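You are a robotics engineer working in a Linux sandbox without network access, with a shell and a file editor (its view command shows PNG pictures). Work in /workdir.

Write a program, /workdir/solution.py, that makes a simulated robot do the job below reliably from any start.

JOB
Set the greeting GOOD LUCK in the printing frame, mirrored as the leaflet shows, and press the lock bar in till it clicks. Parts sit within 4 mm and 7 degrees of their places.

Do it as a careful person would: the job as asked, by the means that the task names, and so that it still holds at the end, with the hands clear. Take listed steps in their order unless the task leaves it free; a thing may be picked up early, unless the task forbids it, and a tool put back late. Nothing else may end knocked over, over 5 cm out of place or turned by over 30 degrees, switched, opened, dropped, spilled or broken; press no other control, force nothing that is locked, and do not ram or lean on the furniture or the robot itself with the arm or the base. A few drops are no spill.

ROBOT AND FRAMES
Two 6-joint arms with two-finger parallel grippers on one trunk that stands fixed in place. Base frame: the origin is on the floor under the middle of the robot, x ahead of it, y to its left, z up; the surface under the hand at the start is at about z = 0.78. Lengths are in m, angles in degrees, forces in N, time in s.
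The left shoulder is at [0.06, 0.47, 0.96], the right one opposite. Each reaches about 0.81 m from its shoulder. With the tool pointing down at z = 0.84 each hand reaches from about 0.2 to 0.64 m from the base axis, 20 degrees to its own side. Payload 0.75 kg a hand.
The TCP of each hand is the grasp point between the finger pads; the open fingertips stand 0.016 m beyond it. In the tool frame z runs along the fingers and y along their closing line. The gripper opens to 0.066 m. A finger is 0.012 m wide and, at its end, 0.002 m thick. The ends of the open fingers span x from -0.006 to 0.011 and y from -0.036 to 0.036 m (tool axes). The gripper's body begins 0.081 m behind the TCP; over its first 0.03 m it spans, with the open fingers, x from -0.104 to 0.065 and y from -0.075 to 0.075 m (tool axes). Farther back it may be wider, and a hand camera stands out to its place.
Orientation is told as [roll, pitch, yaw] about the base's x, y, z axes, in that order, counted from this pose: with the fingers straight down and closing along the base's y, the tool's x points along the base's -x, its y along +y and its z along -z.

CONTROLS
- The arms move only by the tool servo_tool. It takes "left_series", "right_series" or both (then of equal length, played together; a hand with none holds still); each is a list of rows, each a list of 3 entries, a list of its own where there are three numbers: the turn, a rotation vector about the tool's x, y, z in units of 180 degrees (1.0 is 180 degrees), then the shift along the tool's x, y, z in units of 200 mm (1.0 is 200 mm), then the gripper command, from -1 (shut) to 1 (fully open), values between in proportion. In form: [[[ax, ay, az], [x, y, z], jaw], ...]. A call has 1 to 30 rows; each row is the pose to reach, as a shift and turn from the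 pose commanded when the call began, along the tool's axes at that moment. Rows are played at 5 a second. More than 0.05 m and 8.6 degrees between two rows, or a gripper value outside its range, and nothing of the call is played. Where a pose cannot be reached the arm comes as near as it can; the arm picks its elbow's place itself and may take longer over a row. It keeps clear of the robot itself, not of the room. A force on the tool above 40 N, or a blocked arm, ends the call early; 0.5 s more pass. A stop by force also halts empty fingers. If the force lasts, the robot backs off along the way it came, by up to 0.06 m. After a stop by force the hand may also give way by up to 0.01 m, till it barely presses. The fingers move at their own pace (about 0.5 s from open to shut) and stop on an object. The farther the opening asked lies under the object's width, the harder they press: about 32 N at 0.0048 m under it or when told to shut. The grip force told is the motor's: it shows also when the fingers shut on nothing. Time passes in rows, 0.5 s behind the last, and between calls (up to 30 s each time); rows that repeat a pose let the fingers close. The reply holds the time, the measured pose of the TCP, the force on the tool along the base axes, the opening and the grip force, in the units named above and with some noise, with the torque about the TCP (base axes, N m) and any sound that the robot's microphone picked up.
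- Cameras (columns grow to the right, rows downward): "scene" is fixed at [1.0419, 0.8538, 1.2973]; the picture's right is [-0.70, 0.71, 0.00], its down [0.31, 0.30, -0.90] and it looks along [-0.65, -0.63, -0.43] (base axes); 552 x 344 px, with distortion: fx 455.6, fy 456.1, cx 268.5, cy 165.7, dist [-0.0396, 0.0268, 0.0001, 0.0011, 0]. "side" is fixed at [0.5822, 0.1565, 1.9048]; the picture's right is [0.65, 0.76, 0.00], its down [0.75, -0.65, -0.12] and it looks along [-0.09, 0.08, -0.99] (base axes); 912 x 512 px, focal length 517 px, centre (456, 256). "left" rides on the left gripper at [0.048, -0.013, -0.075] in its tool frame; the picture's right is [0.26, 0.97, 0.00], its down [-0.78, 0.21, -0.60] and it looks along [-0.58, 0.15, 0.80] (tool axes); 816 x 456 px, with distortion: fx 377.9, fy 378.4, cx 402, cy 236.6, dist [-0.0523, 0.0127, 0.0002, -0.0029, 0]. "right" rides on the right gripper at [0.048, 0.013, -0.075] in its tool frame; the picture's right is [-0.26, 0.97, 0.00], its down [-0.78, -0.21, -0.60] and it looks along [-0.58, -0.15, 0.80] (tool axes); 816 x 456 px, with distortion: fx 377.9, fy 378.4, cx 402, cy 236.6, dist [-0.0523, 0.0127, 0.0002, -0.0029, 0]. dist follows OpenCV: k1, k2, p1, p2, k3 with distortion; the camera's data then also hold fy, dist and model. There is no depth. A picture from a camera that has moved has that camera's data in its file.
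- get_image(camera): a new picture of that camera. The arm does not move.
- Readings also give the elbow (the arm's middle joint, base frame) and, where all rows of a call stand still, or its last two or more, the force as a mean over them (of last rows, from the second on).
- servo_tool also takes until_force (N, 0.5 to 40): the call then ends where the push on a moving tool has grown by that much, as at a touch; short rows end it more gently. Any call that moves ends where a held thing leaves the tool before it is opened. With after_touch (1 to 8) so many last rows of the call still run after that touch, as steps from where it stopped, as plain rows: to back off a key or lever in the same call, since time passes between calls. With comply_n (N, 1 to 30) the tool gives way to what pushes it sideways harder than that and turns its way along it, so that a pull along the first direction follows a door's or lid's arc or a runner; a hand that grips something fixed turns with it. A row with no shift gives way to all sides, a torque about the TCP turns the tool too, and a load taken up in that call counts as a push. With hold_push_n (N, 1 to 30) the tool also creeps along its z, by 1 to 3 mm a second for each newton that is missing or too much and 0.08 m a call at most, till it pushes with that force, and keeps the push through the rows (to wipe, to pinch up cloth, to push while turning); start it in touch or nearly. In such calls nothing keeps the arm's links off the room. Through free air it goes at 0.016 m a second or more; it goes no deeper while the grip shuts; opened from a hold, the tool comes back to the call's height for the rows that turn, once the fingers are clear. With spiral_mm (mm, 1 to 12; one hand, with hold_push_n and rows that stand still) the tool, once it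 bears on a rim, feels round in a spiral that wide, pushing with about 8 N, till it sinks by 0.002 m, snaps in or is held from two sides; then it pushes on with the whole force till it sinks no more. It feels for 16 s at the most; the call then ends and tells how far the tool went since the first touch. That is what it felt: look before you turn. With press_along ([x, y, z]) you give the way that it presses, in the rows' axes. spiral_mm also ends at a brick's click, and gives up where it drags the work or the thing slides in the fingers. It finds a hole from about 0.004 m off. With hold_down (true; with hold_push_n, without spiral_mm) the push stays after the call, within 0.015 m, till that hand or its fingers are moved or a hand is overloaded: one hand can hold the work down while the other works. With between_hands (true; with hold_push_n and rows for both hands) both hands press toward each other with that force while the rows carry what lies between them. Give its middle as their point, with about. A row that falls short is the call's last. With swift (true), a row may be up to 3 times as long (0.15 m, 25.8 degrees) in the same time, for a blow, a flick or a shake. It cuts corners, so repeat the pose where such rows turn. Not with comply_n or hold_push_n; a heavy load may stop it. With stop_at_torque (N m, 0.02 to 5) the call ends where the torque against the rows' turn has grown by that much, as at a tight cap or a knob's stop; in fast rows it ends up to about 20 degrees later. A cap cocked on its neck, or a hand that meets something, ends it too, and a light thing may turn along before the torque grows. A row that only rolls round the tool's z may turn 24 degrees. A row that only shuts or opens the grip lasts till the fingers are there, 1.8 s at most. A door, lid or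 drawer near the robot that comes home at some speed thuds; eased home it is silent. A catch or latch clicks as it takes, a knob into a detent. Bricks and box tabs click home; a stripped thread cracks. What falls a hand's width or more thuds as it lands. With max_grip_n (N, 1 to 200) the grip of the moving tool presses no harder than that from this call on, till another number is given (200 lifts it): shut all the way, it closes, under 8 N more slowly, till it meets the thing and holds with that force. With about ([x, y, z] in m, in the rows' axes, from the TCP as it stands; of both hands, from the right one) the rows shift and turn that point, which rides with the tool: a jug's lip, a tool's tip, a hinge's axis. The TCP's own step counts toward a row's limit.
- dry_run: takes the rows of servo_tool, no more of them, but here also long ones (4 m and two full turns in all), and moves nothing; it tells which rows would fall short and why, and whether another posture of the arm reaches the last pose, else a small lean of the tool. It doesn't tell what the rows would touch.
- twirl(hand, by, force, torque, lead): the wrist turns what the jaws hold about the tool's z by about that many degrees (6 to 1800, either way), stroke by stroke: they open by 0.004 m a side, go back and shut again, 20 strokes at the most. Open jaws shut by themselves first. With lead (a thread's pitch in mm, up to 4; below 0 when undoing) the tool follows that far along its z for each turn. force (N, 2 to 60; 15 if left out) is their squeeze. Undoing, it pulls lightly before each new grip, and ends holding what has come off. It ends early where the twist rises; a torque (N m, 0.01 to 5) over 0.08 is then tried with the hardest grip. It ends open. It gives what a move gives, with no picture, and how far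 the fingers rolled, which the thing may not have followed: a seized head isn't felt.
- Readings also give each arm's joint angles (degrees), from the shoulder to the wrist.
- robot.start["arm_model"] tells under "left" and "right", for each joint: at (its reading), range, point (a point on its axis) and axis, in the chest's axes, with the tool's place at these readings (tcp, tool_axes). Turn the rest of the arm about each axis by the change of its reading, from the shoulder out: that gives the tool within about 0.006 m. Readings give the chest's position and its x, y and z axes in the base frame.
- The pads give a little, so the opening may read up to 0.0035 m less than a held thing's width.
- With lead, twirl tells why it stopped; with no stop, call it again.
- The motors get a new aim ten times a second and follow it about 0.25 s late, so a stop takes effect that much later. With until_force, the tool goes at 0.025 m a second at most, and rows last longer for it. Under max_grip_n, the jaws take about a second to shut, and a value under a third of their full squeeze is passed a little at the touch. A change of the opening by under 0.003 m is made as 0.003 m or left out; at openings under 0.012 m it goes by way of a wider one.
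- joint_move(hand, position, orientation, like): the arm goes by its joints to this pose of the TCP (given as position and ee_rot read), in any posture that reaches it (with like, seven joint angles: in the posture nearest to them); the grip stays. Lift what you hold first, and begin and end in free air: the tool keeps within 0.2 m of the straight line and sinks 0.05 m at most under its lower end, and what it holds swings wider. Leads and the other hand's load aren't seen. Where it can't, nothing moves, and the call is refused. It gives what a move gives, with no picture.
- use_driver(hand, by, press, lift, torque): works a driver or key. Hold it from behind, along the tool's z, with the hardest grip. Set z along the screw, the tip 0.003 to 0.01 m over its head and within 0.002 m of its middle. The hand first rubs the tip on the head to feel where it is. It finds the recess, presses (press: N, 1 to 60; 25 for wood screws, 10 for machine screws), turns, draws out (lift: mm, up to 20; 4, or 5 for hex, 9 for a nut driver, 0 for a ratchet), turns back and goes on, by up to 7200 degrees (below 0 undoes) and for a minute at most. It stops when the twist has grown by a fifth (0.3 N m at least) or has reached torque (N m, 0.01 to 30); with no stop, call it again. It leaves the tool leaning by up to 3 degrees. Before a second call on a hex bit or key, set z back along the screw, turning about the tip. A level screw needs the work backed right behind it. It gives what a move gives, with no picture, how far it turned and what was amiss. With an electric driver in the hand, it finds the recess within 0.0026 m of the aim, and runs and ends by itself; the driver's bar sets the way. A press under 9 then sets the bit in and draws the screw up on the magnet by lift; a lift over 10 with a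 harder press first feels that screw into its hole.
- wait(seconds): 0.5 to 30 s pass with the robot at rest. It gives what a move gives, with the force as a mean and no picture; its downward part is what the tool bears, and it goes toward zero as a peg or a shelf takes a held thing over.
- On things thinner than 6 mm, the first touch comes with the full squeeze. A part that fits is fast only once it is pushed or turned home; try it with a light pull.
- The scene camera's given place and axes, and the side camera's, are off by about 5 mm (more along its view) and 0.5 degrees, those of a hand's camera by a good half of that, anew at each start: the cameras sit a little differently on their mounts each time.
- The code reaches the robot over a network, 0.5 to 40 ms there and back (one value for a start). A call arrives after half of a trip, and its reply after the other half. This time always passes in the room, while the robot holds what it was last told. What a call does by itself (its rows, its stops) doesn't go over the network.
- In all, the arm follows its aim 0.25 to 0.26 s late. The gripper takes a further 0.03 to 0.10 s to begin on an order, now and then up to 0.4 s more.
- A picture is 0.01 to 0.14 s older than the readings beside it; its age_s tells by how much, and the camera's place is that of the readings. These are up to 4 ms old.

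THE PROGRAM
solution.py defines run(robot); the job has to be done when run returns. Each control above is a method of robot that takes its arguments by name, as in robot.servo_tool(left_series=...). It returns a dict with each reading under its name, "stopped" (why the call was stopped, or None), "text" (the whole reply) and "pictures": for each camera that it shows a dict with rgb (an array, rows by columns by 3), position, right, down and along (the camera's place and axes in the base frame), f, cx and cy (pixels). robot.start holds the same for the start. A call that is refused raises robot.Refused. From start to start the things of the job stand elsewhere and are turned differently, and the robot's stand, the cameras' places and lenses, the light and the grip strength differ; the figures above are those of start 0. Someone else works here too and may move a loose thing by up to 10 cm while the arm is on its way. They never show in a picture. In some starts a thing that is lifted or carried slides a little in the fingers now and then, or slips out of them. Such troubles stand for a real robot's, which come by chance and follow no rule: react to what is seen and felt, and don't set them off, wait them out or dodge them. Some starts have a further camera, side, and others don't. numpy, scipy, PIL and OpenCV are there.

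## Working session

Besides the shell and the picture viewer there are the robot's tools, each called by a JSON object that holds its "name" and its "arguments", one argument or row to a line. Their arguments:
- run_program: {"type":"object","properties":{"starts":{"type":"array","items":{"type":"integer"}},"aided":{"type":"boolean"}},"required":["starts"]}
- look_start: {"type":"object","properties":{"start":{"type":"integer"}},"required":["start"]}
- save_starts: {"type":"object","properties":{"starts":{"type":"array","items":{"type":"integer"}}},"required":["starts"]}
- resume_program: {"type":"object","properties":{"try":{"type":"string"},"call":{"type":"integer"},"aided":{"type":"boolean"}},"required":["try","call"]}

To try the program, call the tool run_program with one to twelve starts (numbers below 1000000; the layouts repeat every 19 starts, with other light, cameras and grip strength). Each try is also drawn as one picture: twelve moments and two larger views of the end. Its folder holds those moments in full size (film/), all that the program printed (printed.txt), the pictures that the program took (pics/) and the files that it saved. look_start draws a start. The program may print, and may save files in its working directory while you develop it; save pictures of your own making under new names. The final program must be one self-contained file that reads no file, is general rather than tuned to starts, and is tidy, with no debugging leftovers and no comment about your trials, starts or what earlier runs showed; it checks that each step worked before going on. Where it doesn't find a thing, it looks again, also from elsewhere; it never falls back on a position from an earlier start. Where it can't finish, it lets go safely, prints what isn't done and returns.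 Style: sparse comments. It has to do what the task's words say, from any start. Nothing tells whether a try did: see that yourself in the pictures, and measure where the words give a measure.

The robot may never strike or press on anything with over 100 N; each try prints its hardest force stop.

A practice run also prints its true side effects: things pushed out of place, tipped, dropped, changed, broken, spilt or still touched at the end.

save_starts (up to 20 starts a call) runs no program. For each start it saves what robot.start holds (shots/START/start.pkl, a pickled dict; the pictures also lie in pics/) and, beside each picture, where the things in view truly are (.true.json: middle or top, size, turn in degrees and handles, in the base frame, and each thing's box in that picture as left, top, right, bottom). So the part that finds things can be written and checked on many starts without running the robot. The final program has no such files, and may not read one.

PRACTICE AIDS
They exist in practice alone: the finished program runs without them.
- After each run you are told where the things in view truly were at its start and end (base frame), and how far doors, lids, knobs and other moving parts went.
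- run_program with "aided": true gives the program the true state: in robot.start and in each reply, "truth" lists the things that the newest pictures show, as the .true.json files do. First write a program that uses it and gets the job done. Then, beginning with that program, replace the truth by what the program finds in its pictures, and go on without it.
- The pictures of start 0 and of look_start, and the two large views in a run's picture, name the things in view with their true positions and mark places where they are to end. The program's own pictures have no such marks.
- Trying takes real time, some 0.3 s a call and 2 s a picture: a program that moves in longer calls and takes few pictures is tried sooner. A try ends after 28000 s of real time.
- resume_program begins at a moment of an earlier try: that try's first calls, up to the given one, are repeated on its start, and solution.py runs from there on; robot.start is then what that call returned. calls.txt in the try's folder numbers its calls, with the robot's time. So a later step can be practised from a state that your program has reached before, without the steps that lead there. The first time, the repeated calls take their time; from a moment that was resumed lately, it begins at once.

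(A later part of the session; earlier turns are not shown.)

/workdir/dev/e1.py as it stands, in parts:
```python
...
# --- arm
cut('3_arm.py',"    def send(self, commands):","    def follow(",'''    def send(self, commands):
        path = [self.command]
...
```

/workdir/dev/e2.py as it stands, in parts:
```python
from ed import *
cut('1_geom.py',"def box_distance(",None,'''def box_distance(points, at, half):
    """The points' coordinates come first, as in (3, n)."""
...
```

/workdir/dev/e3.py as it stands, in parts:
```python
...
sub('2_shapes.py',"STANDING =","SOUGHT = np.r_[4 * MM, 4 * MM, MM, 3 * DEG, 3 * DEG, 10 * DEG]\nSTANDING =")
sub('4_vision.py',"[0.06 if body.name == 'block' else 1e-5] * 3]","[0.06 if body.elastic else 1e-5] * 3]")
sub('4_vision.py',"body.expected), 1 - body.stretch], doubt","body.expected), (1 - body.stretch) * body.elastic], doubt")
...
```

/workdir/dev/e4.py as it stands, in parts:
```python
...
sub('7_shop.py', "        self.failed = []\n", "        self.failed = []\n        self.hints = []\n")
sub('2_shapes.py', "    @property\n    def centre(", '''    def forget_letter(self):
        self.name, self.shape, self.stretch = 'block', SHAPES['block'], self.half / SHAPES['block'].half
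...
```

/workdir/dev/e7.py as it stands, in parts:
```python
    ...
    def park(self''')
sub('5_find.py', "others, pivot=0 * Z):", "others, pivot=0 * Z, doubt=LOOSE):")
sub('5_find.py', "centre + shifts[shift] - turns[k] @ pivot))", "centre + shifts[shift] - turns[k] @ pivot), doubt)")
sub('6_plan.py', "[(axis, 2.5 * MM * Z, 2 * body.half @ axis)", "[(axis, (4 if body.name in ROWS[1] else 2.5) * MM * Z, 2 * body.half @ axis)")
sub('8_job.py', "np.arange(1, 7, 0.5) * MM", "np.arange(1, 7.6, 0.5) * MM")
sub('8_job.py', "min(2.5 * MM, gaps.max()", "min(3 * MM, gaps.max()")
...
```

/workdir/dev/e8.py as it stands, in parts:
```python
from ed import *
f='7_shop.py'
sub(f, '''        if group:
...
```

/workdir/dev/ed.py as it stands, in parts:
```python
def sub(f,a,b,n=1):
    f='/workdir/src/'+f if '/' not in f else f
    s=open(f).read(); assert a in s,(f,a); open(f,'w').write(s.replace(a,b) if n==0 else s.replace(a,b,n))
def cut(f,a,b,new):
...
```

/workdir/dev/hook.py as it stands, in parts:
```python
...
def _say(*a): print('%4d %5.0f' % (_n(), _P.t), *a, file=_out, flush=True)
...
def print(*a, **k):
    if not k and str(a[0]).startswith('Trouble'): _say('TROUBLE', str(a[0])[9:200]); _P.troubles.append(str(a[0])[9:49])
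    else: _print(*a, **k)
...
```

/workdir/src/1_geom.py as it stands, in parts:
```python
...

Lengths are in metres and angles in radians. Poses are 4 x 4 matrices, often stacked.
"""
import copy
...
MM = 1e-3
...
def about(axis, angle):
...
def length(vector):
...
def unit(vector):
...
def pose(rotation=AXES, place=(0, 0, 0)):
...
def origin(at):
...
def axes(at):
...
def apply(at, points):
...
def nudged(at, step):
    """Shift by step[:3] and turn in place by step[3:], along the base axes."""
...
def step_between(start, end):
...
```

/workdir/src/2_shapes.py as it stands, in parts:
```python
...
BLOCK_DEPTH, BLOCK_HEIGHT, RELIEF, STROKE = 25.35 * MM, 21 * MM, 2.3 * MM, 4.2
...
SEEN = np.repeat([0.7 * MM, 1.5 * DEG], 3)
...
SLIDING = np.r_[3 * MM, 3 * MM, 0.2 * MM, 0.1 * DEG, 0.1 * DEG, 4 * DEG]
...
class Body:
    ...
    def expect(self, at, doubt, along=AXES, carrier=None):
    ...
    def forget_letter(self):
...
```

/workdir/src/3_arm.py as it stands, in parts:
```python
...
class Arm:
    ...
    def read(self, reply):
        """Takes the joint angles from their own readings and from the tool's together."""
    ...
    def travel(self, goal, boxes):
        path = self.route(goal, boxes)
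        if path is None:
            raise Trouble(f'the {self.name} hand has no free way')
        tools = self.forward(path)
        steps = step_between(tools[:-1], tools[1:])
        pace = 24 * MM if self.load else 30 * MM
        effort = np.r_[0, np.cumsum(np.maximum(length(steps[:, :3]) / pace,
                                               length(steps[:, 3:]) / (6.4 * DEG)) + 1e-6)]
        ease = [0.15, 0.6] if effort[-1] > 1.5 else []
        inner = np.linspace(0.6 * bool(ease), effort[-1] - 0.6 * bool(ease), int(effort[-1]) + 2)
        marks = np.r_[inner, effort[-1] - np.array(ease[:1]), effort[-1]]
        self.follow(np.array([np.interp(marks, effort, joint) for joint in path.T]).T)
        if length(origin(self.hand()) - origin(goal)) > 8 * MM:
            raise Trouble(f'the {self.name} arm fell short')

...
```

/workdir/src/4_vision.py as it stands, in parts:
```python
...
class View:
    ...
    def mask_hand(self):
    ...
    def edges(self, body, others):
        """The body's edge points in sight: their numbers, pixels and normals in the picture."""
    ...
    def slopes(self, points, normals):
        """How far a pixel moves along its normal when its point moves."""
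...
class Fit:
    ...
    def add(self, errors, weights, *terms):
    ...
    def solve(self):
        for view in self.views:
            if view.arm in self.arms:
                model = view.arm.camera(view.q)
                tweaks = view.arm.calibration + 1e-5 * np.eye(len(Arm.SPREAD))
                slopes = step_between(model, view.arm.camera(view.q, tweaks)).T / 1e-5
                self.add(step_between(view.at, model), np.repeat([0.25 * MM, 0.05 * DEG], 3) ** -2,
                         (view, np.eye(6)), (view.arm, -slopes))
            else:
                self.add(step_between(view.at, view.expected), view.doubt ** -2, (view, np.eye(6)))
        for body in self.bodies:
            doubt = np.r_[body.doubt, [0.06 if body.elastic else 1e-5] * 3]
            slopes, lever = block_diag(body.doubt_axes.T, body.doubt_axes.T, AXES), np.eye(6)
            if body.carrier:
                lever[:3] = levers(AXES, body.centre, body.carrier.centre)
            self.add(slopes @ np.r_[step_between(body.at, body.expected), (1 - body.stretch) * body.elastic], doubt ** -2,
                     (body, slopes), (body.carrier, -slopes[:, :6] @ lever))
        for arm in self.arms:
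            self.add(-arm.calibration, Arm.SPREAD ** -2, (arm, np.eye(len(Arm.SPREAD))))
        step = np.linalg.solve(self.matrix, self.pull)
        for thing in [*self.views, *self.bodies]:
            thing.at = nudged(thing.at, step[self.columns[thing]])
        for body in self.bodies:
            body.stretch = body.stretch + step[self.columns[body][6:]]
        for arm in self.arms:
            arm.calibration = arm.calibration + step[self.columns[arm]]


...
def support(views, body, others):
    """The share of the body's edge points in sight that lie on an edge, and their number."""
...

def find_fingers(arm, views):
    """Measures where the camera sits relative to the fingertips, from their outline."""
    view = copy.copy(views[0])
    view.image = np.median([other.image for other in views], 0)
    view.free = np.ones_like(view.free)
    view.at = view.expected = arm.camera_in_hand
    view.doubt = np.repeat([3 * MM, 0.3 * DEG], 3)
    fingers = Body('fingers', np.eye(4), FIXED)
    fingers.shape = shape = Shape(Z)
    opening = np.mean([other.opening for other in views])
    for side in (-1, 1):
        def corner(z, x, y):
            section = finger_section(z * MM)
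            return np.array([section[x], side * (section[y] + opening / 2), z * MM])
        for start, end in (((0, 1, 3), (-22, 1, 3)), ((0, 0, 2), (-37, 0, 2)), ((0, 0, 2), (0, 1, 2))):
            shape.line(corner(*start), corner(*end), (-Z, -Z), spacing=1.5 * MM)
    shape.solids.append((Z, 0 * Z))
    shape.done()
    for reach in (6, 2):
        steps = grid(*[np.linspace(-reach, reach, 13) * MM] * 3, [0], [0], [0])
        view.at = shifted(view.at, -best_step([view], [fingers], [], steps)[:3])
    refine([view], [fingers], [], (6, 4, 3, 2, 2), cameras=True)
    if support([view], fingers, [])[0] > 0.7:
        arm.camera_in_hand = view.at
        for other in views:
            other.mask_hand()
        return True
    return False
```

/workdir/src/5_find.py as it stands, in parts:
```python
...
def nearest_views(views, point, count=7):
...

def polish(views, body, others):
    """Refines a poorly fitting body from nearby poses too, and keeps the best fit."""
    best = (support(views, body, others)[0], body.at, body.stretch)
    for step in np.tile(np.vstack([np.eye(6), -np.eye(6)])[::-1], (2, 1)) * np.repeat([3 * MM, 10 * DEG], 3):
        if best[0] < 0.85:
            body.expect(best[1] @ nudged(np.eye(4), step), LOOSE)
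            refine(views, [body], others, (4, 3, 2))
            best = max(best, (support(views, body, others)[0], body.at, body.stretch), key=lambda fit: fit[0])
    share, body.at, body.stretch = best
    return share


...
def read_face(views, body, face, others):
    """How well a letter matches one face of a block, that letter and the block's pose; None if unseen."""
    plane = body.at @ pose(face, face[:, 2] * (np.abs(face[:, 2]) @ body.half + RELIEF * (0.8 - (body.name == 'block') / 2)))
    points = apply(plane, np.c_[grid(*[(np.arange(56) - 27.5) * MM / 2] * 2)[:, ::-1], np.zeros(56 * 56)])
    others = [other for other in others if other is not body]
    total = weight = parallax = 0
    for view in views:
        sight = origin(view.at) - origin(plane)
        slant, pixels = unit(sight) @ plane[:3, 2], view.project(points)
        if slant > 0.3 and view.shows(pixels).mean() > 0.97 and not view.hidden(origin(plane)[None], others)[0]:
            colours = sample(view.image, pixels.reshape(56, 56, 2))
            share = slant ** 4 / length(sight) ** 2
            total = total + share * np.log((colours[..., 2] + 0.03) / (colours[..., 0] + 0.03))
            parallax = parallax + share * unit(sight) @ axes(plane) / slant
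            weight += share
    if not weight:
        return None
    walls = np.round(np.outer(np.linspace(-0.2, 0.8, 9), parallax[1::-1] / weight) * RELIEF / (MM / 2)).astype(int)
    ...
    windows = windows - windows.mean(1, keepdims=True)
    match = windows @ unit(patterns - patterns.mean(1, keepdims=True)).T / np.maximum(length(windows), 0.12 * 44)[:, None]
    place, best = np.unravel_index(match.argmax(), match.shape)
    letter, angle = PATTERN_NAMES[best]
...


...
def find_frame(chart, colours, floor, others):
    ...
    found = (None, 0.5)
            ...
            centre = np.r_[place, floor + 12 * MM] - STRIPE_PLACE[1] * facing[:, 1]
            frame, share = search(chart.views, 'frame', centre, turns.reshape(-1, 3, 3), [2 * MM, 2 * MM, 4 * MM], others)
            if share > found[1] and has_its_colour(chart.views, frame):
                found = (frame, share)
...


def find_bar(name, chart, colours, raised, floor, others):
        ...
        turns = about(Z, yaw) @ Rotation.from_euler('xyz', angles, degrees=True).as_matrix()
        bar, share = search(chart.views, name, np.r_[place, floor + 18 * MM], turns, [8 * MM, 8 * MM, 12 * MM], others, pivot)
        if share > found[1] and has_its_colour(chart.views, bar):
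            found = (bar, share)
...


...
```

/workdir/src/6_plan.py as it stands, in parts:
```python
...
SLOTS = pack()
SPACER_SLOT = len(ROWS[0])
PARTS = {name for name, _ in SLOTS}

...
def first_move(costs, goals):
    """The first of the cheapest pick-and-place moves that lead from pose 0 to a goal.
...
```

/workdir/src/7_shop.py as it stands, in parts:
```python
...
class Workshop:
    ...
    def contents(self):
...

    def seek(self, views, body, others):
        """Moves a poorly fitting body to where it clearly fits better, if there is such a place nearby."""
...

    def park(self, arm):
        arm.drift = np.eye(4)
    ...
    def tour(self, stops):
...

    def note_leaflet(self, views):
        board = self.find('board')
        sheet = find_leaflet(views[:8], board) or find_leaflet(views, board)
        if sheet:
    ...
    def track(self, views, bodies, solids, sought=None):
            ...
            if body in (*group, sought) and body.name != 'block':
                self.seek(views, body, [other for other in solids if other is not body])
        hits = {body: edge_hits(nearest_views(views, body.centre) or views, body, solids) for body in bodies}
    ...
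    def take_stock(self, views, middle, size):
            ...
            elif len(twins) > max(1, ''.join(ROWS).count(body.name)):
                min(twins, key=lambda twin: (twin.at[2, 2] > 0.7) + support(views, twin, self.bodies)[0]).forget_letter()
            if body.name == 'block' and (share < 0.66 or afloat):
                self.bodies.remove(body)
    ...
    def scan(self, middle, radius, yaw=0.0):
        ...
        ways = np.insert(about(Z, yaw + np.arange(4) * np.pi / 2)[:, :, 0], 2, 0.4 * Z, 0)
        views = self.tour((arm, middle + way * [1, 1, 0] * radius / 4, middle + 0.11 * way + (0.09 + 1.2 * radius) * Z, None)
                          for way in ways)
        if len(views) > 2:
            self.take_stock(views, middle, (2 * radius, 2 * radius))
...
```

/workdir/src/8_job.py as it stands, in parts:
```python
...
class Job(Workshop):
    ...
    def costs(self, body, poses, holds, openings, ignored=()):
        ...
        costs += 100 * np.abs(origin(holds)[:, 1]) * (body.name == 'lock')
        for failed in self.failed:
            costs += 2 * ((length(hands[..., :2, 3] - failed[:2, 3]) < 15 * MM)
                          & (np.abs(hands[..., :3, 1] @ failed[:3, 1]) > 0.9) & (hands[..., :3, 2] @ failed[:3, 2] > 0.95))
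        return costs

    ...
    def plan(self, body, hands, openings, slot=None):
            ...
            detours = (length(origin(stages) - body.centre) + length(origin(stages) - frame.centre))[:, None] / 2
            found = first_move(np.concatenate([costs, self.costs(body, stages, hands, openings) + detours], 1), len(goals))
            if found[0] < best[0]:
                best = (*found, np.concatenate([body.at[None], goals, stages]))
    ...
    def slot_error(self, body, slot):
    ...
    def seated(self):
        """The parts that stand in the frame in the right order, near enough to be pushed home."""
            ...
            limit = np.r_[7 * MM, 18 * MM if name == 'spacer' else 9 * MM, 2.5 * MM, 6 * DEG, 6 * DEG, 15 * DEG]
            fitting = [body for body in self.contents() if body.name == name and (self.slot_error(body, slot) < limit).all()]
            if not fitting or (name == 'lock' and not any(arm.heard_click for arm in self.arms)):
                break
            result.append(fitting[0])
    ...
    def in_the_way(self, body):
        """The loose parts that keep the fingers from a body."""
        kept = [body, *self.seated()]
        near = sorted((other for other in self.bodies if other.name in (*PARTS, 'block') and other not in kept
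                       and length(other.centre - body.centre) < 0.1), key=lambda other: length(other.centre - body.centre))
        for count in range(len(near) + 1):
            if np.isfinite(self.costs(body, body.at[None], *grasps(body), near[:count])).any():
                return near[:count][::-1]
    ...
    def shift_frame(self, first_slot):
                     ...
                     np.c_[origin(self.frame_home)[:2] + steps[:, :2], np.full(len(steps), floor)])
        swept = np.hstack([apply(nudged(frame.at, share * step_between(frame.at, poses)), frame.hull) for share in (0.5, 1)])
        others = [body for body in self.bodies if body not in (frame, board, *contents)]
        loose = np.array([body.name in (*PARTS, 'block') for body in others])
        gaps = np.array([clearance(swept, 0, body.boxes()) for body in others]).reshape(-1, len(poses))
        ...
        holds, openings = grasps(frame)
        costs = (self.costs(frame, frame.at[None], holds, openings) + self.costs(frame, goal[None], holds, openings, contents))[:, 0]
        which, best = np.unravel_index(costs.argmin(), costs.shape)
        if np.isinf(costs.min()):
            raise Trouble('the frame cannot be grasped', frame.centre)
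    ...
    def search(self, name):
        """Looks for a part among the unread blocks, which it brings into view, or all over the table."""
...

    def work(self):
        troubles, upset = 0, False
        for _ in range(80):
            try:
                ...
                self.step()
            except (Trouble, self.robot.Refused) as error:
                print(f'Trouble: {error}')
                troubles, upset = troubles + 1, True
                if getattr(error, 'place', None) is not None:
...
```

```bash
cd /workdir; cp -r src dev/src_019; cd dev; cat > e_tidy.py <<'E'
from ed import *
sub('1_geom.py','''Lengths are in metres and angles in radians. Poses are 4 x 4 matrices, often stacked.
''','''The hand cameras calibrate the arms on the table's texture and find the things by their edges.
Each part is regrasped on the board till it can go upright into its slot; the lock goes in last.
Lengths are in metres and angles in radians. Poses are 4 x 4 matrices, often stacked.
''')
for f in ('2_shapes.py','3_arm.py','4_vision.py','5_find.py'):
    s=open('/workdir/src/'+f).read()
    open('/workdir/src/'+f,'w').write('\n\n'+s.lstrip('\n'))
sub('3_arm.py','''origin(goal)) > 8 * MM:''','''origin(goal)) > 16 * MM:''')
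sub('4_vision.py','''            self.add(slopes @ np.r_[step_between(body.at, body.expected), (1 - body.stretch) * body.elastic], doubt ** -2,
                     (body, slopes), (body.carrier, -slopes[:, :6] @ lever))
''','''            errors = np.r_[step_between(body.at, body.expected), (1 - body.stretch) * body.elastic]
            self.add(slopes @ errors, doubt ** -2, (body, slopes), (body.carrier, -slopes[:, :6] @ lever))
''')
sub('4_vision.py','''            other.mask_hand()
        return True
    return False
''','''            other.mask_hand()
''')
sub('4_vision.py','''def find_fingers(arm, views):''','''def seek(views, body, others):
    """Moves a poorly fitting body to where it clearly fits better, if there is such a place nearby."""
XX

def find_fingers(arm, views):''') if 0 else None
sub('5_find.py','''    plane = body.at @ pose(face, face[:, 2] * (np.abs(face[:, 2]) @ body.half + RELIEF * (0.8 - (body.name == 'block') / 2)))
''','''    height = np.abs(face[:, 2]) @ body.half + RELIEF * (0.3 if body.name == 'block' else 0.8)
    plane = body.at @ pose(face, height * face[:, 2])
''')
sub('5_find.py','''    match = windows @ unit(patterns - patterns.mean(1, keepdims=True)).T / np.maximum(length(windows), 0.12 * 44)[:, None]
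''','''    windows /= np.maximum(length(windows), 0.12 * 44)[:, None]
    match = windows @ unit(patterns - patterns.mean(1, keepdims=True)).T
''')
sub('5_find.py','''            frame, share = search(chart.views, 'frame', centre, turns.reshape(-1, 3, 3), [2 * MM, 2 * MM, 4 * MM], others)
''','''            spread = [2 * MM, 2 * MM, 4 * MM]
            frame, share = search(chart.views, 'frame', centre, turns.reshape(-1, 3, 3), spread, others)
''')
sub('5_find.py','''        bar, share = search(chart.views, name, np.r_[place, floor + 18 * MM], turns, [8 * MM, 8 * MM, 12 * MM], others, pivot)
''','''        centre = np.r_[place, floor + 18 * MM]
        bar, share = search(chart.views, name, centre, turns, [8 * MM, 8 * MM, 12 * MM], others, pivot)
''')
# seek needs no workshop
cut('7_shop.py','    def seek(self','    def park(','')
sub('7_shop.py','self.seek(','seek(')
sub('5_find.py','def polish(','''def seek(views, body, others):
    """Moves a poorly fitting body to where it clearly fits better, if there is such a place nearby."""
    share, count = support(nearest_views(views, body.centre), body, others)
    if share < 0.88 and count > 20:
        turns = about(Z, np.arange(-3, 4) * 1.2 * MM / length(body.half)) @ axes(body.at)
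        found, better = search(views, body.name, body.centre, turns, [10 * MM, 10 * MM, 0], others, doubt=SLIDING)
        if better > max(share + 0.1, 0.75):
            body.expect(found.at, SEEN)


def polish(''')
sub('7_shop.py','''                min(twins, key=lambda twin: (twin.at[2, 2] > 0.7) + support(views, twin, self.bodies)[0]).forget_letter()
''','''                trust = [(twin.at[2, 2] > 0.7) + support(views, twin, self.bodies)[0] for twin in twins]
                twins[np.argmin(trust)].forget_letter()
''')
sub('7_shop.py','''        views = self.tour((arm, middle + way * [1, 1, 0] * radius / 4, middle + 0.11 * way + (0.09 + 1.2 * radius) * Z, None)
                          for way in ways)
''','''        top = middle + (0.09 + 1.2 * radius) * Z
        views = self.tour((arm, middle + way * [1, 1, 0] * radius / 4, top + 0.11 * way, None) for way in ways)
''')
sub('7_shop.py','''    def note_leaflet(self, views):
''','''    def note_leaflet(self, views):
        """The hands keep off the leaflet or, if it doesn't show, off all the room beyond the board's end."""
''')
sub('8_job.py','''        for failed in self.failed:
            costs += 2 * ((length(hands[..., :2, 3] - failed[:2, 3]) < 15 * MM)
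                          & (np.abs(hands[..., :3, 1] @ failed[:3, 1]) > 0.9) & (hands[..., :3, 2] @ failed[:3, 2] > 0.95))
''','''        for failed in self.failed:
            alike = (np.abs(hands[..., :3, 1] @ failed[:3, 1]) > 0.9) & (hands[..., :3, 2] @ failed[:3, 2] > 0.95)
            costs += 2 * (alike & (length(hands[..., :2, 3] - failed[:2, 3]) < 15 * MM))
''')
sub('8_job.py','''            found = first_move(np.concatenate([costs, self.costs(body, stages, hands, openings) + detours], 1), len(goals))
''','''            stage_costs = self.costs(body, stages, hands, openings) + detours
            found = first_move(np.concatenate([costs, stage_costs], 1), len(goals))
''')
sub('8_job.py','''            fitting = [body for body in self.contents() if body.name == name and (self.slot_error(body, slot) < limit).all()]
''','''            fitting = [body for body in self.contents()
                       if body.name == name and (self.slot_error(body, slot) < limit).all()]
''')
sub('8_job.py','''        kept = [body, *self.seated()]
        near = sorted((other for other in self.bodies if other.name in (*PARTS, 'block') and other not in kept
                       and length(other.centre - body.centre) < 0.1), key=lambda other: length(other.centre - body.centre))
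''','''        kept = [body, *self.seated()]
        apart = {other: length(other.centre - body.centre) for other in self.bodies
                 if other.name in MOVABLE and other not in kept}
        near = sorted((other for other in apart if apart[other] < 0.1), key=apart.get)
''')
sub('8_job.py',"body.name in (*PARTS, 'block')","body.name in MOVABLE")
sub('6_plan.py',"PARTS = {name for name, _ in SLOTS}","MOVABLE = {'block', *(name for name, _ in SLOTS)}")
sub('8_job.py','''        swept = np.hstack([apply(nudged(frame.at, share * step_between(frame.at, poses)), frame.hull) for share in (0.5, 1)])
''','''        halfway = nudged(frame.at, step_between(frame.at, poses) / 2)
        swept = np.hstack([apply(halfway, frame.hull), apply(poses, frame.hull)])
''')
sub('8_job.py','''        costs = (self.costs(frame, frame.at[None], holds, openings) + self.costs(frame, goal[None], holds, openings, contents))[:, 0]
''','''        costs = (self.costs(frame, frame.at[None], holds, openings)
                 + self.costs(frame, goal[None], holds, openings, contents))[:, 0]
''')
sub('8_job.py','''            except (Trouble, self.robot.Refused) as error:
                print(f'Trouble: {error}')
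                troubles''','''            except Exception as error:
                print(f'Trouble: {error}')
                troubles''')
sub('8_job.py','''            except (Trouble, self.robot.Refused) as error:
                print(f'Trouble: {error}')
        left''','''            except Exception as error:
                print(f'Trouble: {error}')
        left''')
sub('8_job.py','''    def work(self):
''','''    def work(self):
        """Goes on step by step; whatever goes wrong, the hand is freed and the place is looked at anew."""
''')
E
python3 e_tidy.py; cd ..; grep -n PARTS src/*.py dev/hook.py; awk 'length>120{print FILENAME":"FNR": "length}' src/*.py
python3 - <<'E'
s=open('/workdir/dev/hook.py').read()
a="_say('TROUBLE', str(a[0])[9:200]);"
s=s.replace(a,"_say('TROUBLE', str(a[0])[9:200], '' if isinstance(_sys.exc_info()[1], Trouble) else _tb.format_exc());")
open('/workdir/dev/hook.py','w').write(s)
E
./build.sh; cd dev; cat t19.py | head -30; cat both.sh
```

```text
2214 solution.py
# t19.py run state first last x y radius [drop name]
from t9 import *
from data import montage
import cv2
run=sys.argv[1];st,a,b=map(int,sys.argv[2:5]);c=np.r_[float(sys.argv[5]),float(sys.argv[6]),795]/1000;r=float(sys.argv[7])
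job=job_at(run,st);V=scan_views(job,run,a,b)
if len(sys.argv)>8: job.bodies=[x for x in job.bodies if S.length(x.centre[:2]-c[:2])>float(sys.argv[8]) or x.name=='board']
fb=S.find_block;se=S.search
def find_block(v,ce,o):
    t=time.time();x=fb(v,ce,o);print('cand',(ce*1000).round(),x and (x.name,(x.centre*1000).round()),L,'%.1fs'%(time.time()-t));L.clear();return x
L=[]
def search(*a,**k):
    x=se(*a,**k);L.append(round(float(x[1]),2));return x
S.find_block,S.search=find_block,search
t=time.time();job.take_stock(V,c,(2*r,2*r));print(len(V),time.time()-t);show(job)
ims=[lk.draw(v,job.bodies) for v in V]
ch=S.Chart(V,c,(2*r,2*r),.0015);raised,tops=ch.relief(.78);col=np.exp(ch.colours(.802))
im=np.hstack([np.dstack([np.clip(raised*600,0,255)]*3),np.clip(col*255,0,255)]).astype(np.uint8)
ims.append(cv2.resize(im,(816,456)))
montage(ims,3,'m.png',.7,list('123456'))
#!/bin/bash
# both.sh script runs...   (splits the runs over two cores)
export OMP_NUM_THREADS=1; s=$1; shift; a=(); b=(); i=0; for r in "$@"; do if (( i++ % 2 )); then a+=($r); else b+=($r); fi; done
python3 $s "${a[@]}" > o1.txt 2>&1 & python3 $s "${b[@]}" > o2.txt 2>&1; wait; cat o1.txt o2.txt
```

```bash
cd /workdir/dev; export OMP_NUM_THREADS=1; grep -n "stock" ../runs/019_start73/trace.txt | cut -c1-200; ls ../runs/019_start73/ | head -40 | tr '\n' ' '; timeout 500 python3 t26.py 019_start62 | tail -5; df -h /workdir | tail -1
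```

```text
1:  63   128 stock 67s 26 @415,46,200 board(395,46,4 T0) frame(482,32,14 T0) spacer(387,-21,17 T0) lock(533,-169,6 T1) K(338,37,20 T0) D(344,-25,20 T0) O(486,-72,20 T0) T(402,199,20 T0) C(303,137,20 T
62: 142   335 stock 18s 5 @486,-72,120 board(395,46,4 T0) frame(454,54,14 T0) spacer(386,-21,17 T0) lock(533,-169,6 T0) K(338,36,19 T0) D(343,-26,20 T0) T(403,200,19 T0) C(302,137,19 T0) O(519,143,16 
176: 271   594 stock 6s 5 @537,251,40 board(395,46,4 T0) frame(456,53,14 T0) lock(534,-169,6 T1) K(337,37,19 T0) T(403,199,20 T0) C(302,137,19 T0) Q(339,201,19 T0) P(459,-169,20 T0) G(497,32,24 T0) O(
calls.txt film film.png log.pkl pics printed.txt solution.py state_108.pkl state_126.pkl state_142.pkl state_156.pkl state_176.pkl state_194.pkl state_213.pkl state_231.pkl state_242.pkl state_259.pkl state_271.pkl state_285.pkl state_301.pkl state_319.pkl state_336.pkl state_355.pkl state_63.pkl state_75.pkl state_89.pkl trace.txt start62
looks,frame bad,newly,content bad,troubles,cpu [70.   0.   0.   0.   0.  47.9]
/dev/vda        252G  5.1G   77G   7% /
```

```bash
cd /workdir/dev; export OMP_NUM_THREADS=1; timeout 500 python3 t19.py 019_start73 126 130 142 486 -72 0.12 | tail -16 | cut -c1-200
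```

```text
cand [403.  17. 793.] None [0.32, 0.38] 1.7s
cand [376.  -5. 793.] None [0.26, 0.16] 1.3s
cand [377.  13. 793.] None [0.39, 0.3] 1.9s
cand [ 440. -167.  798.] None [0.32, 0.23] 1.1s
cand [373. -32. 793.] None [0.34, 0.41] 1.0s
cand [389.  29. 793.] None [0.4, 0.33] 1.4s
cand [481.  22. 790.] None [0.37, 0.35] 1.2s
cand [370. -50. 793.] ('block', array([378., -54., 796.])) [0.2, 0.5] 0.6s
cand [521.  47. 793.] None [0.26, 0.44] 0.7s
cand [ 476. -173.  785.] None [0.36, 0.37] 1.3s
cand [401.  -1. 790.] None [0.42, 0.49] 1.6s
cand [529.  29. 790.] None [0.38, 0.35] 0.8s
cand [382. -71. 790.] None [0.26, 0.37] 0.7s
cand [497.   4. 793.] ('block', array([506.,  13., 786.])) [0.57, 0.41] 1.4s
5 20.13401508331299
board(395,46,4 T0) frame(454,54,14 T0) spacer(386,-21,17 T0) lock(533,-169,6 T0) K(338,36,19 T0) D(343,-26,20 T0) T(403,200,19 T0) C(302,137,19 T0) O(519,143,16 T22) Q(338,201,19 T0) P(459,-168,20 T0)
```

{"name": "run_program", "arguments": {
  "starts": [66,75,100,101,102,103,105,106,107,108],
  "aided": false
}}

```text
start 66: the program ran to its end; ended at 896 s after 340 calls; force stops 0; side effects: none; picture: runs/020_start66/film.png
truly, at the start (base frame, m): printing frame middle [0.407, 0.05, 0.797], turned -76.0 degrees; letter g block middle [0.38, -0.157, 0.801], turned 174.0 degrees; letter o block middle [0.36, 0.159, 0.801], turned 144.0 degrees; letter o block middle [0.375, 0.336, 0.801], turned 153.0 degrees; letter d block middle [0.379, -0.05, 0.801], turned -168.0 degrees; letter l block middle [0.422, 0.196, 0.801], turned -47.0 degrees; letter u block middle [0.486, 0.194, 0.792], turned 162.0 degrees; letter c block middle [0.257, 0.303, 0.801], turned -75.0 degrees; letter k block middle [0.355, -0.108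, 0.801], turned -38.0 degrees; spacer bar middle [0.279, 0.161, 0.797], turned 12.0 degrees; lock bar middle [0.286, 0.026, 0.8], turned -91.0 degrees; letter p block middle [0.431, -0.121, 0.801], turned -86.0 degrees; letter q block middle [0.292, 0.241, 0.801], turned -96.0 degrees; letter t block middle [0.356, 0.243, 0.801], turned -81.0 degrees; project board middle [0.356, 0.09, 0.784], turned -88.0 degrees; paper towel middle [0.62, -0.104, 0.784], its own corners [[0.525, -0.026, 0.785], [0.512, -0.163, 0.784], [0.716, -0.182, 0.785], [0.729, -0.045, 0.787]], 100% lying open
truly, at the end (base frame, m): printing frame middle [0.41, 0.049, 0.797], turned -75.0 degrees; letter g block middle [0.448, 0.024, 0.806], turned -75.0 degrees; letter o block middle [0.437, 0.068, 0.806], turned -75.0 degrees; letter o block middle [0.443, 0.046, 0.806], turned -75.0 degrees; letter d block middle [0.431, 0.09, 0.806], turned -75.0 degrees; letter l block middle [0.409, 0.012, 0.806], turned -75.0 degrees; letter u block middle [0.403, 0.032, 0.806], turned -75.0 degrees; letter c block middle [0.397, 0.054, 0.806], turned -75.0 degrees; letter k block middle [0.391, 0.078, 0.806], turned -75.0 degrees; spacer bar middle [0.42, 0.051, 0.802], turned -75.0 degrees; lock bar middle [0.378, 0.04, 0.805], turned -75.0 degrees; letter q block middle [0.292, 0.241, 0.801], turned -96.0 degrees; leaflet middle [0.352, 0.626, 0.913], turned -84.0 degrees; letter t block middle [0.356, 0.243, 0.801], turned -81.0 degrees
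truly, parts that move: spray button slides from 0 (shut) to 6 (open) mm: -0 at the start, -0 to -0 on the way, -0 at the end
GOOD LUCK is set and the lock has clicked.
cpu 215 calls 341 pics 88 1 ['the grasp of the U failed']

start 75: the simulator could not run this start; take another

start 100: the simulator could not run this start; take another

start 101: the simulator could not run this start; take another

start 102: the simulator could not run this start; take another

start 103: the simulator could not run this start; take another

start 105: the simulator could not run this start; take another

start 106: the simulator could not run this start; take another

start 107: the program ran to its end; ended at 835 s after 321 calls; force stops 0; side effects: none; picture: runs/020_start107/film.png
truly, at the start (base frame, m): printing frame middle [0.409, 0.054, 0.797], turned -89.0 degrees; letter g block middle [0.401, -0.043, 0.801], turned 137.0 degrees; letter o block middle [0.347, -0.175, 0.801], turned -32.0 degrees; letter o block middle [0.341, -0.058, 0.801], turned -162.0 degrees; letter d block middle [0.307, -0.006, 0.801], turned 6.0 degrees; letter l block middle [0.432, 0.282, 0.801], turned 3.0 degrees; letter u block middle [0.292, 0.225, 0.801], turned -97.0 degrees; letter c block middle [0.485, 0.162, 0.801], turned -9.0 degrees; letter k block middle [0.502, -0.099, 0.801], turned 58.0 degrees; spacer bar middle [0.396, 0.144, 0.797], turned -7.0 degrees; lock bar middle [0.512, 0.072, 0.796], turned -118.0 degrees; letter p block middle [0.467, -0.161, 0.801], turned -87.0 degrees; letter q block middle [0.333, 0.203, 0.801], turned -97.0 degrees; letter t block middle [0.397, 0.204, 0.801], turned -82.0 degrees; project board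 middle [0.396, 0.051, 0.784], turned -89.0 degrees; paper towel middle [0.67, -0.154, 0.784], its own corners [[0.575, -0.076, 0.785], [0.562, -0.213, 0.784], [0.766, -0.232, 0.785], [0.779, -0.095, 0.787]], 100% lying open
truly, at the end (base frame, m): printing frame middle [0.412, 0.051, 0.797], turned -89.0 degrees; letter g block middle [0.443, 0.017, 0.806], turned -89.0 degrees; letter o block middle [0.442, 0.063, 0.806], turned 91.0 degrees; letter o block middle [0.443, 0.04, 0.806], turned -89.0 degrees; letter d block middle [0.442, 0.086, 0.806], turned -89.0 degrees; letter l block middle [0.402, 0.015, 0.806], turned -89.0 degrees; letter u block middle [0.401, 0.036, 0.806], turned -89.0 degrees; letter c block middle [0.401, 0.059, 0.806], turned -89.0 degrees; letter k block middle [0.4, 0.083, 0.806], turned -89.0 degrees; spacer bar middle [0.422, 0.051, 0.802], turned -89.0 degrees; lock bar middle [0.378, 0.05, 0.805], turned 91.0 degrees; leaflet middle [0.395, 0.537, 0.913], turned -93.0 degrees; letter q block middle [0.334, 0.202, 0.801], turned -97.0 degrees; letter t block middle [0.398, 0.203, 0.801], turned -82.0 degrees
GOOD LUCK is set and the lock has clicked.
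cpu 194 calls 322 pics 77 0 []

start 108: the program ran to its end; ended at 1253 s after 451 calls; force stops 0; side effects: none; picture: runs/020_start108/film.png
truly, at the start (base frame, m): printing frame middle [0.382, 0.043, 0.797], turned -91.0 degrees; letter g block middle [0.308, -0.155, 0.801], turned 24.0 degrees; letter o block middle [0.477, -0.086, 0.793], turned 59.0 degrees; letter o block middle [0.489, 0.132, 0.793], turned -85.0 degrees; letter d block middle [0.263, -0.174, 0.801], turned -72.0 degrees; letter l block middle [0.305, 0.292, 0.801], turned -96.0 degrees; letter u block middle [0.485, 0.263, 0.793], turned 101.0 degrees; letter c block middle [0.244, 0.267, 0.801], turned 96.0 degrees; letter k block middle [0.421, 0.15, 0.801], turned -91.0 degrees; spacer bar middle [0.317, 0.134, 0.797], turned 13.0 degrees; lock bar middle [0.278, -0.015, 0.798], turned -118.0 degrees; letter t block middle [0.354, 0.196, 0.801], turned -84.0 degrees; letter q block middle [0.29, 0.198, 0.801], turned -99.0 degrees; project board middle [0.347, 0.043, 0.784], turned -91.0 degrees; letter p block middle [0.411, -0.171, 0.801], turned -89.0 degrees; card offcut middle [0.566, 0.187, 0.783], its own corners [[0.578, 0.231, 0.783], [0.522, 0.175, 0.783], [0.554, 0.143, 0.783], [0.61, 0.2, 0.783]], 100% lying open
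truly, at the end (base frame, m): printing frame middle [0.387, 0.039, 0.797], turned -91.0 degrees; letter g block middle [0.417, 0.005, 0.806], turned -91.0 degrees; letter o block middle [0.417, 0.027, 0.806], turned 89.0 degrees; letter o block middle [0.417, 0.05, 0.806], turned 89.0 degrees; letter d block middle [0.417, 0.073, 0.806], turned -91.0 degrees; letter l block middle [0.375, 0.004, 0.806], turned -91.0 degrees; letter u block middle [0.375, 0.025, 0.806], turned -91.0 degrees; letter c block middle [0.376, 0.048, 0.806], turned -91.0 degrees; letter k block middle [0.376, 0.072, 0.806], turned -91.0 degrees; spacer bar middle [0.396, 0.039, 0.802], turned 89.0 degrees; lock bar middle [0.353, 0.04, 0.805], turned -91.0 degrees; leaflet middle [0.341, 0.565, 0.913], turned -92.0 degrees; letter q block middle [0.29, 0.197, 0.801], turned -99.0 degrees; letter t block middle [0.354, 0.196, 0.801], turned -84.0 degrees; letter p block middle [0.411, -0.171, 0.801], turned -89.0 degrees
GOOD LUCK is set and the lock has clicked.
cpu 249 calls 452 pics 113 0 []
```

```bash
cd /workdir/runs; ls -d 020*; for d in 020_start75 020_start100 020_start103; do echo $d; ls -la $d 2>/dev/null | head; done; free -m; ls -d 019*
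```

```text
020_start100
020_start101
020_start102
020_start103
020_start105
020_start106
020_start107
020_start108
020_start66
020_start75
020_start75
total 128
drwxr-xr-x  4 agent agent   4096 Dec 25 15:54 .
drwxr-xr-x 66 agent agent   4096 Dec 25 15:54 ..
drwxr-xr-x  2 agent agent   4096 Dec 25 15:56 .link
drwxr-xr-x  2 agent agent   4096 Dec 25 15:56 pics
-rw-r--r--  1 agent agent      0 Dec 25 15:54 printed.txt
-rw-r--r--  1 agent agent 112663 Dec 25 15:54 solution.py
-rw-r--r--  1 agent agent      0 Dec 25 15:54 trace.txt
020_start100
total 128
drwxr-xr-x  4 agent agent   4096 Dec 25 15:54 .
drwxr-xr-x 66 agent agent   4096 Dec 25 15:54 ..
drwxr-xr-x  2 agent agent   4096 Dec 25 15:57 .link
drwxr-xr-x  2 agent agent   4096 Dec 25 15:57 pics
-rw-r--r--  1 agent agent      0 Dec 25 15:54 printed.txt
-rw-r--r--  1 agent agent 112663 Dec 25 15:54 solution.py
-rw-r--r--  1 agent agent      0 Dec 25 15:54 trace.txt
020_start103
total 128
drwxr-xr-x  4 agent agent   4096 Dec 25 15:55 .
drwxr-xr-x 66 agent agent   4096 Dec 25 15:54 ..
drwxr-xr-x  2 agent agent   4096 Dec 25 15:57 .link
drwxr-xr-x  2 agent agent   4096 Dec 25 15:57 pics
-rw-r--r--  1 agent agent      0 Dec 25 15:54 printed.txt
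-rw-r--r--  1 agent agent 112663 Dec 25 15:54 solution.py
-rw-r--r--  1 agent agent      0 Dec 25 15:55 trace.txt
               total        used        free      shared  buff/cache   available
Mem:            3984         355        3557          13         297        3629
Swap:              0           0           0
019_start49
019_start50
019_start51
019_start53
019_start55
019_start60
019_start62
019_start73
```

View /workdir/runs/020_start66/film.png

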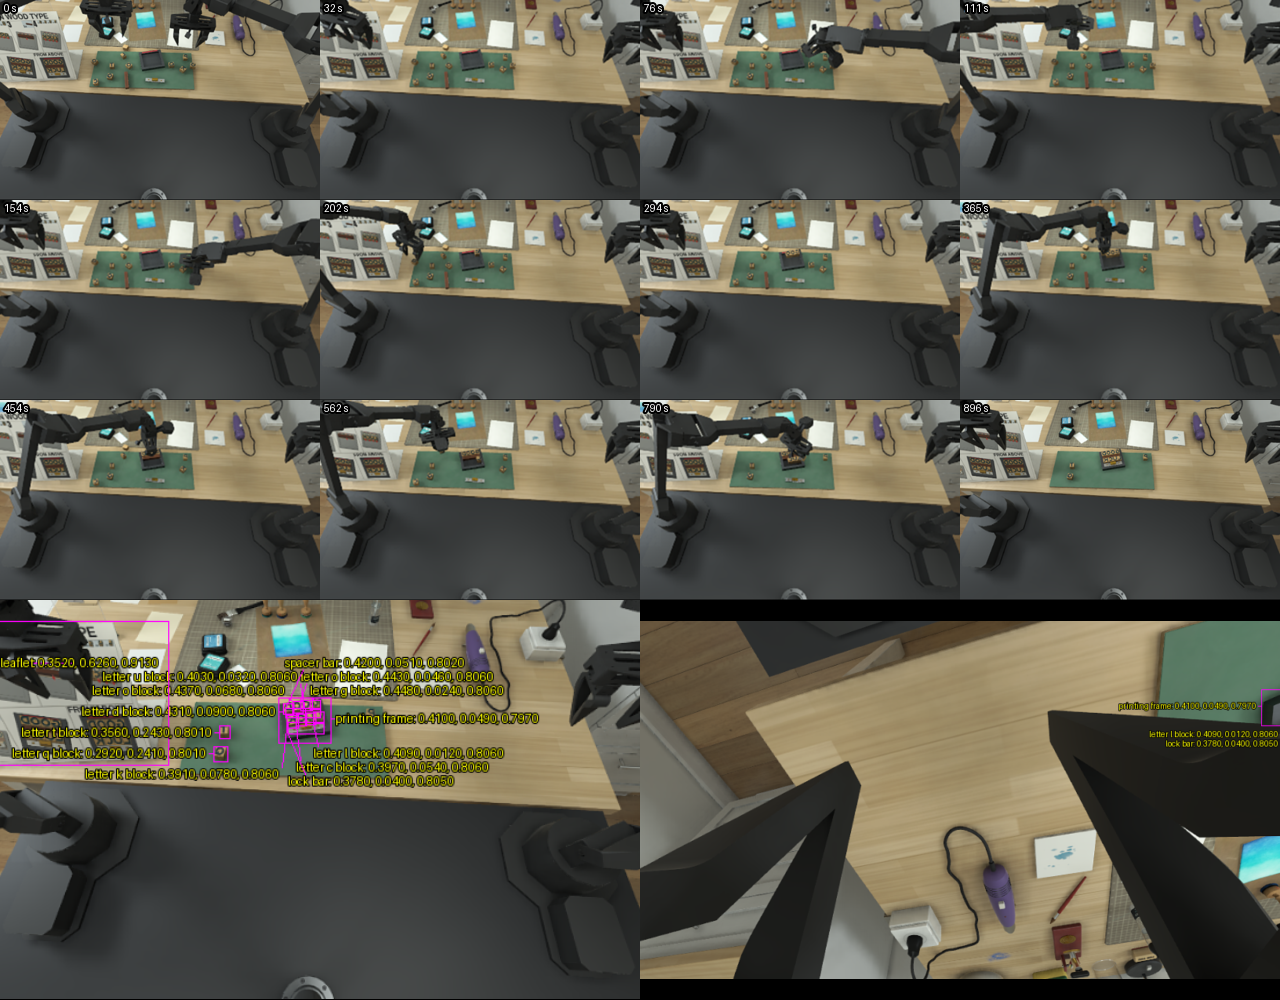

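```bash
cd /workdir/runs/020_start66; ls film; cat trace.txt | grep -n -i -E "stock|trouble|recover" | cut -c1-330
```

```text
00_0s.png
01_32s.png
02_76s.png
03_111s.png
04_154s.png
05_202s.png
06_294s.png
07_365s.png
08_454s.png
09_562s.png
10_790s.png
11_896s.png
1:  63   136 stock 102s 26 @377,92,200 board(357,92,5 T0) frame(409,53,14 T0) spacer(279,162,17 T0) lock(288,27,15 T0) G(383,-155,20 T0) O(374,338,20 T0) K(358,-106,20 T0) D(381,-48,20 T0) T(355,245,20 T0) O(361,161,20 T0) P(434,-118,20 T0) L(422,199,20 T0) Q(291,243,20 T0) C(256,305,20 T0) block(486,198,13 T4)
134: 211   532 stock 2s 5 @486,198,40 board(357,92,5 T0) frame(411,53,14 T0) lock(288,27,15 T0) K(358,-107,20 T0) T(356,246,19 T0) P(434,-119,20 T0) Q(292,243,19 T0) C(256,305,19 T0) G(449,27,24 T0) O(443,49,25 T0) O(438,72,24 T0) D(432,94,24 T0) spacer(420,55,22 T0) L(409,16,24 T0) U(486,198,13 T85)
156: 231   592 TROUBLE the grasp of the U failed 
157: 231   592 RECOVER [[433.3 204.2 800.9]]
160: 244   630 stock 11s 5 @433,204,120 board(357,92,5 T0) frame(410,53,14 T0) lock(288,27,15 T0) K(358,-107,20 T0) T(355,245,20 T0) P(434,-119,20 T0) Q(292,243,19 T0) C(256,305,19 T0) G(448,27,24 T0) O(442,49,24 T0) O(436,72,24 T0) D(431,94,25 T0) spacer(419,55,22 T0) L(408,16,24 T0) U(434,203,21 T90)
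```

```bash
cd /workdir/dev; cat t9.py | head -40; cat lk.py | head -30; ls
```

```text
# stock on a recorded scan: t9.py run state first last middle-name radius [forget]
from st import *
import lk
from rec import unpack
def scan_views(job,run,first,last):
    log,notes,looks,base=lk.load(run);V=[]
    for k,(n,kw,r) in enumerate(log):
        if first<=k+base<=last and 'refused' not in r:
            if n=='get_image':
                a=job.arms[kw['camera']=='right'];a.drift=np.eye(4);V.append(S.View(a,unpack(r)['pictures'][a.name]))
            else:
                for a in job.arms: a.read(r)
    return V
def show(job): print(' '.join('%s(%.0f,%.0f,%.0f T%.0f)' % (b.name, *(b.centre * 1000 - [0, 0, 780]), np.degrees(np.arccos(np.clip(b.at[2, 2], -1, 1)))) for b in job.bodies))
if __name__=='__main__':
  for forget in (0,1,2):
    job=job_at('015_start11',415);V=scan_views(job,'015_start11',392,404);f=job.find('frame');c=f.centre
    if forget: job.bodies=[b for b in job.bodies if b not in job.contents()+[f]*(forget>1)]
    t=time.time();job.take_stock(V,c,(.14,.14));print(len(V),time.time()-t);show(job);print([(b.name,(job.slot_error(b,k)*[1e3,1e3,1e3,57,57,57]).round(1)) for k,b in enumerate(job.seated())])
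# show looks of a run:  lk.py run n1 n2 ...
import sys,pickle,numpy as np,cv2
from rec import unpack
from data import montage
import sol as S
np.set_printoptions(precision=1,suppress=True,linewidth=200)
class R: pass
def load(run):
    log,notes,looks,base=pickle.load(open(f'/workdir/runs/{run}/log.pkl','rb'))
    return log,notes,{l['n']:l for l in looks},base
_rb=R();_rb.start=pickle.load(open('/workdir/shots/0/start.pkl','rb'))
def bodies(w):
    out=[]
    for name,at,st in w: b=S.Body(name,at,S.FIXED if name=='board' else S.SEEN);b.stretch=st;b.elastic=False;out.append(b)
    return out
def view(log,base,l):
    a=S.Arm(_rb,l['hand']);a.q,a.opening,a.camera_in_hand=l['q'],l['opening'],l['cih']
    v=S.View(a,unpack(log[l['n']-base][2])['pictures'][l['hand']]);v.at=v.expected=l['at'];return v
def draw(v,B,s=1):
    im=cv2.resize((v.image**.7*255).astype(np.uint8),None,fx=s,fy=s,interpolation=cv2.INTER_CUBIC)
    for b in B:
        for u in v.edges(b,B)[1]: cv2.circle(im,tuple(np.round(((u+.5)*s-.5)*16).astype(int)),20,(255,0,255) if b.name=='frame' else (0,255,255),-1,cv2.LINE_AA,4)
    return im
if __name__=='__main__':
    log,notes,looks,base=load(sys.argv[1]);ims=[]
    for n in map(int,sys.argv[2:]):
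        l=looks[n];ims.append(draw(view(log,base,l),bodies(l['after']+([l['load']] if l['load'] else []))))
        if l['load'] and 'truth' in log[n-base][2]:
            c=S.origin(l['load'][1]);t=min(log[n-base][2]['truth'],key=lambda t:np.linalg.norm(t['centre']-c));print(n,t['name'],t.get('tilt'),t.get('yaw'),(t['centre']-c)*1000)
    montage(ims,2 if len(ims)<5 else 3,'m.png',1 if len(ims)<5 else .7,sys.argv[2:])
006_start4_left_err.pkl
006_start4_lin.pkl
006_start4_poses.pkl
006_start4_right_err.pkl
006_start4_sqrt.pkl
006_start4_srgb.pkl
006_start9_left_err.pkl
006_start9_lin.pkl
006_start9_poses.pkl
006_start9_right_err.pkl
006_start9_sqrt.pkl
006_start9_srgb.pkl
7_job_old.txt
an1.py
an2.py
an3.py
an4.py
an5.py
an6.py
an7.py
an8.py
an9.py
arm0.py
both.sh
cache_008_start1.pkl
cache_008_start5.pkl
cache_009_start0.pkl
cache_009_start10.pkl
cache_009_start11.pkl
cache_009_start12.pkl
cache_009_start2.pkl
cache_009_start3.pkl
cache_009_start4.pkl
cache_009_start6.pkl
cache_009_start8.pkl
cache_009_start9.pkl
data.py
e1.py
e2.py
e3.py
e4.py
e5.py
e6.py
e7.py
e8.py
e_tidy.py
ed.py
exp1.py
exp2.py
exp3.py
exp4.py
fake.py
fit1.py
fit2.py
fr1.py
fr2.py
fr3.py
fr4.py
fr5.py
fr6.py
fr7.py
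fr8.py
gl1.py
glyphs.pkl
hand1.py
hand2.py
hand3.py
hook.py
kin.py
leaf.py
lf1.py
lf2.py
lk.py
o1.txt
o2.txt
o4.txt
o9.txt
rec.py
scans.py
show.py
sol.py
src_019
st.py
surv.py
t1.py
t10.py
t11.py
t12.py
t13.py
t14.py
t15.py
t16.py
t17.py
t18.py
t19.py
t2.py
t20.py
t21.py
t22.py
t23.py
t24.py
t25.py
t26.py
t27.py
t28.py
t29.py
t3.py
t30.py
t31.py
t4.py
t5.py
t6.py
t7.py
t8.py
t9.py
tr.sh
vis0.py
world_0.pkl
world_1.pkl
world_10.pkl
world_11.pkl
world_12.pkl
world_2.pkl
world_3.pkl
world_4.pkl
world_5.pkl
world_6.pkl
world_8.pkl
world_9.pkl
```

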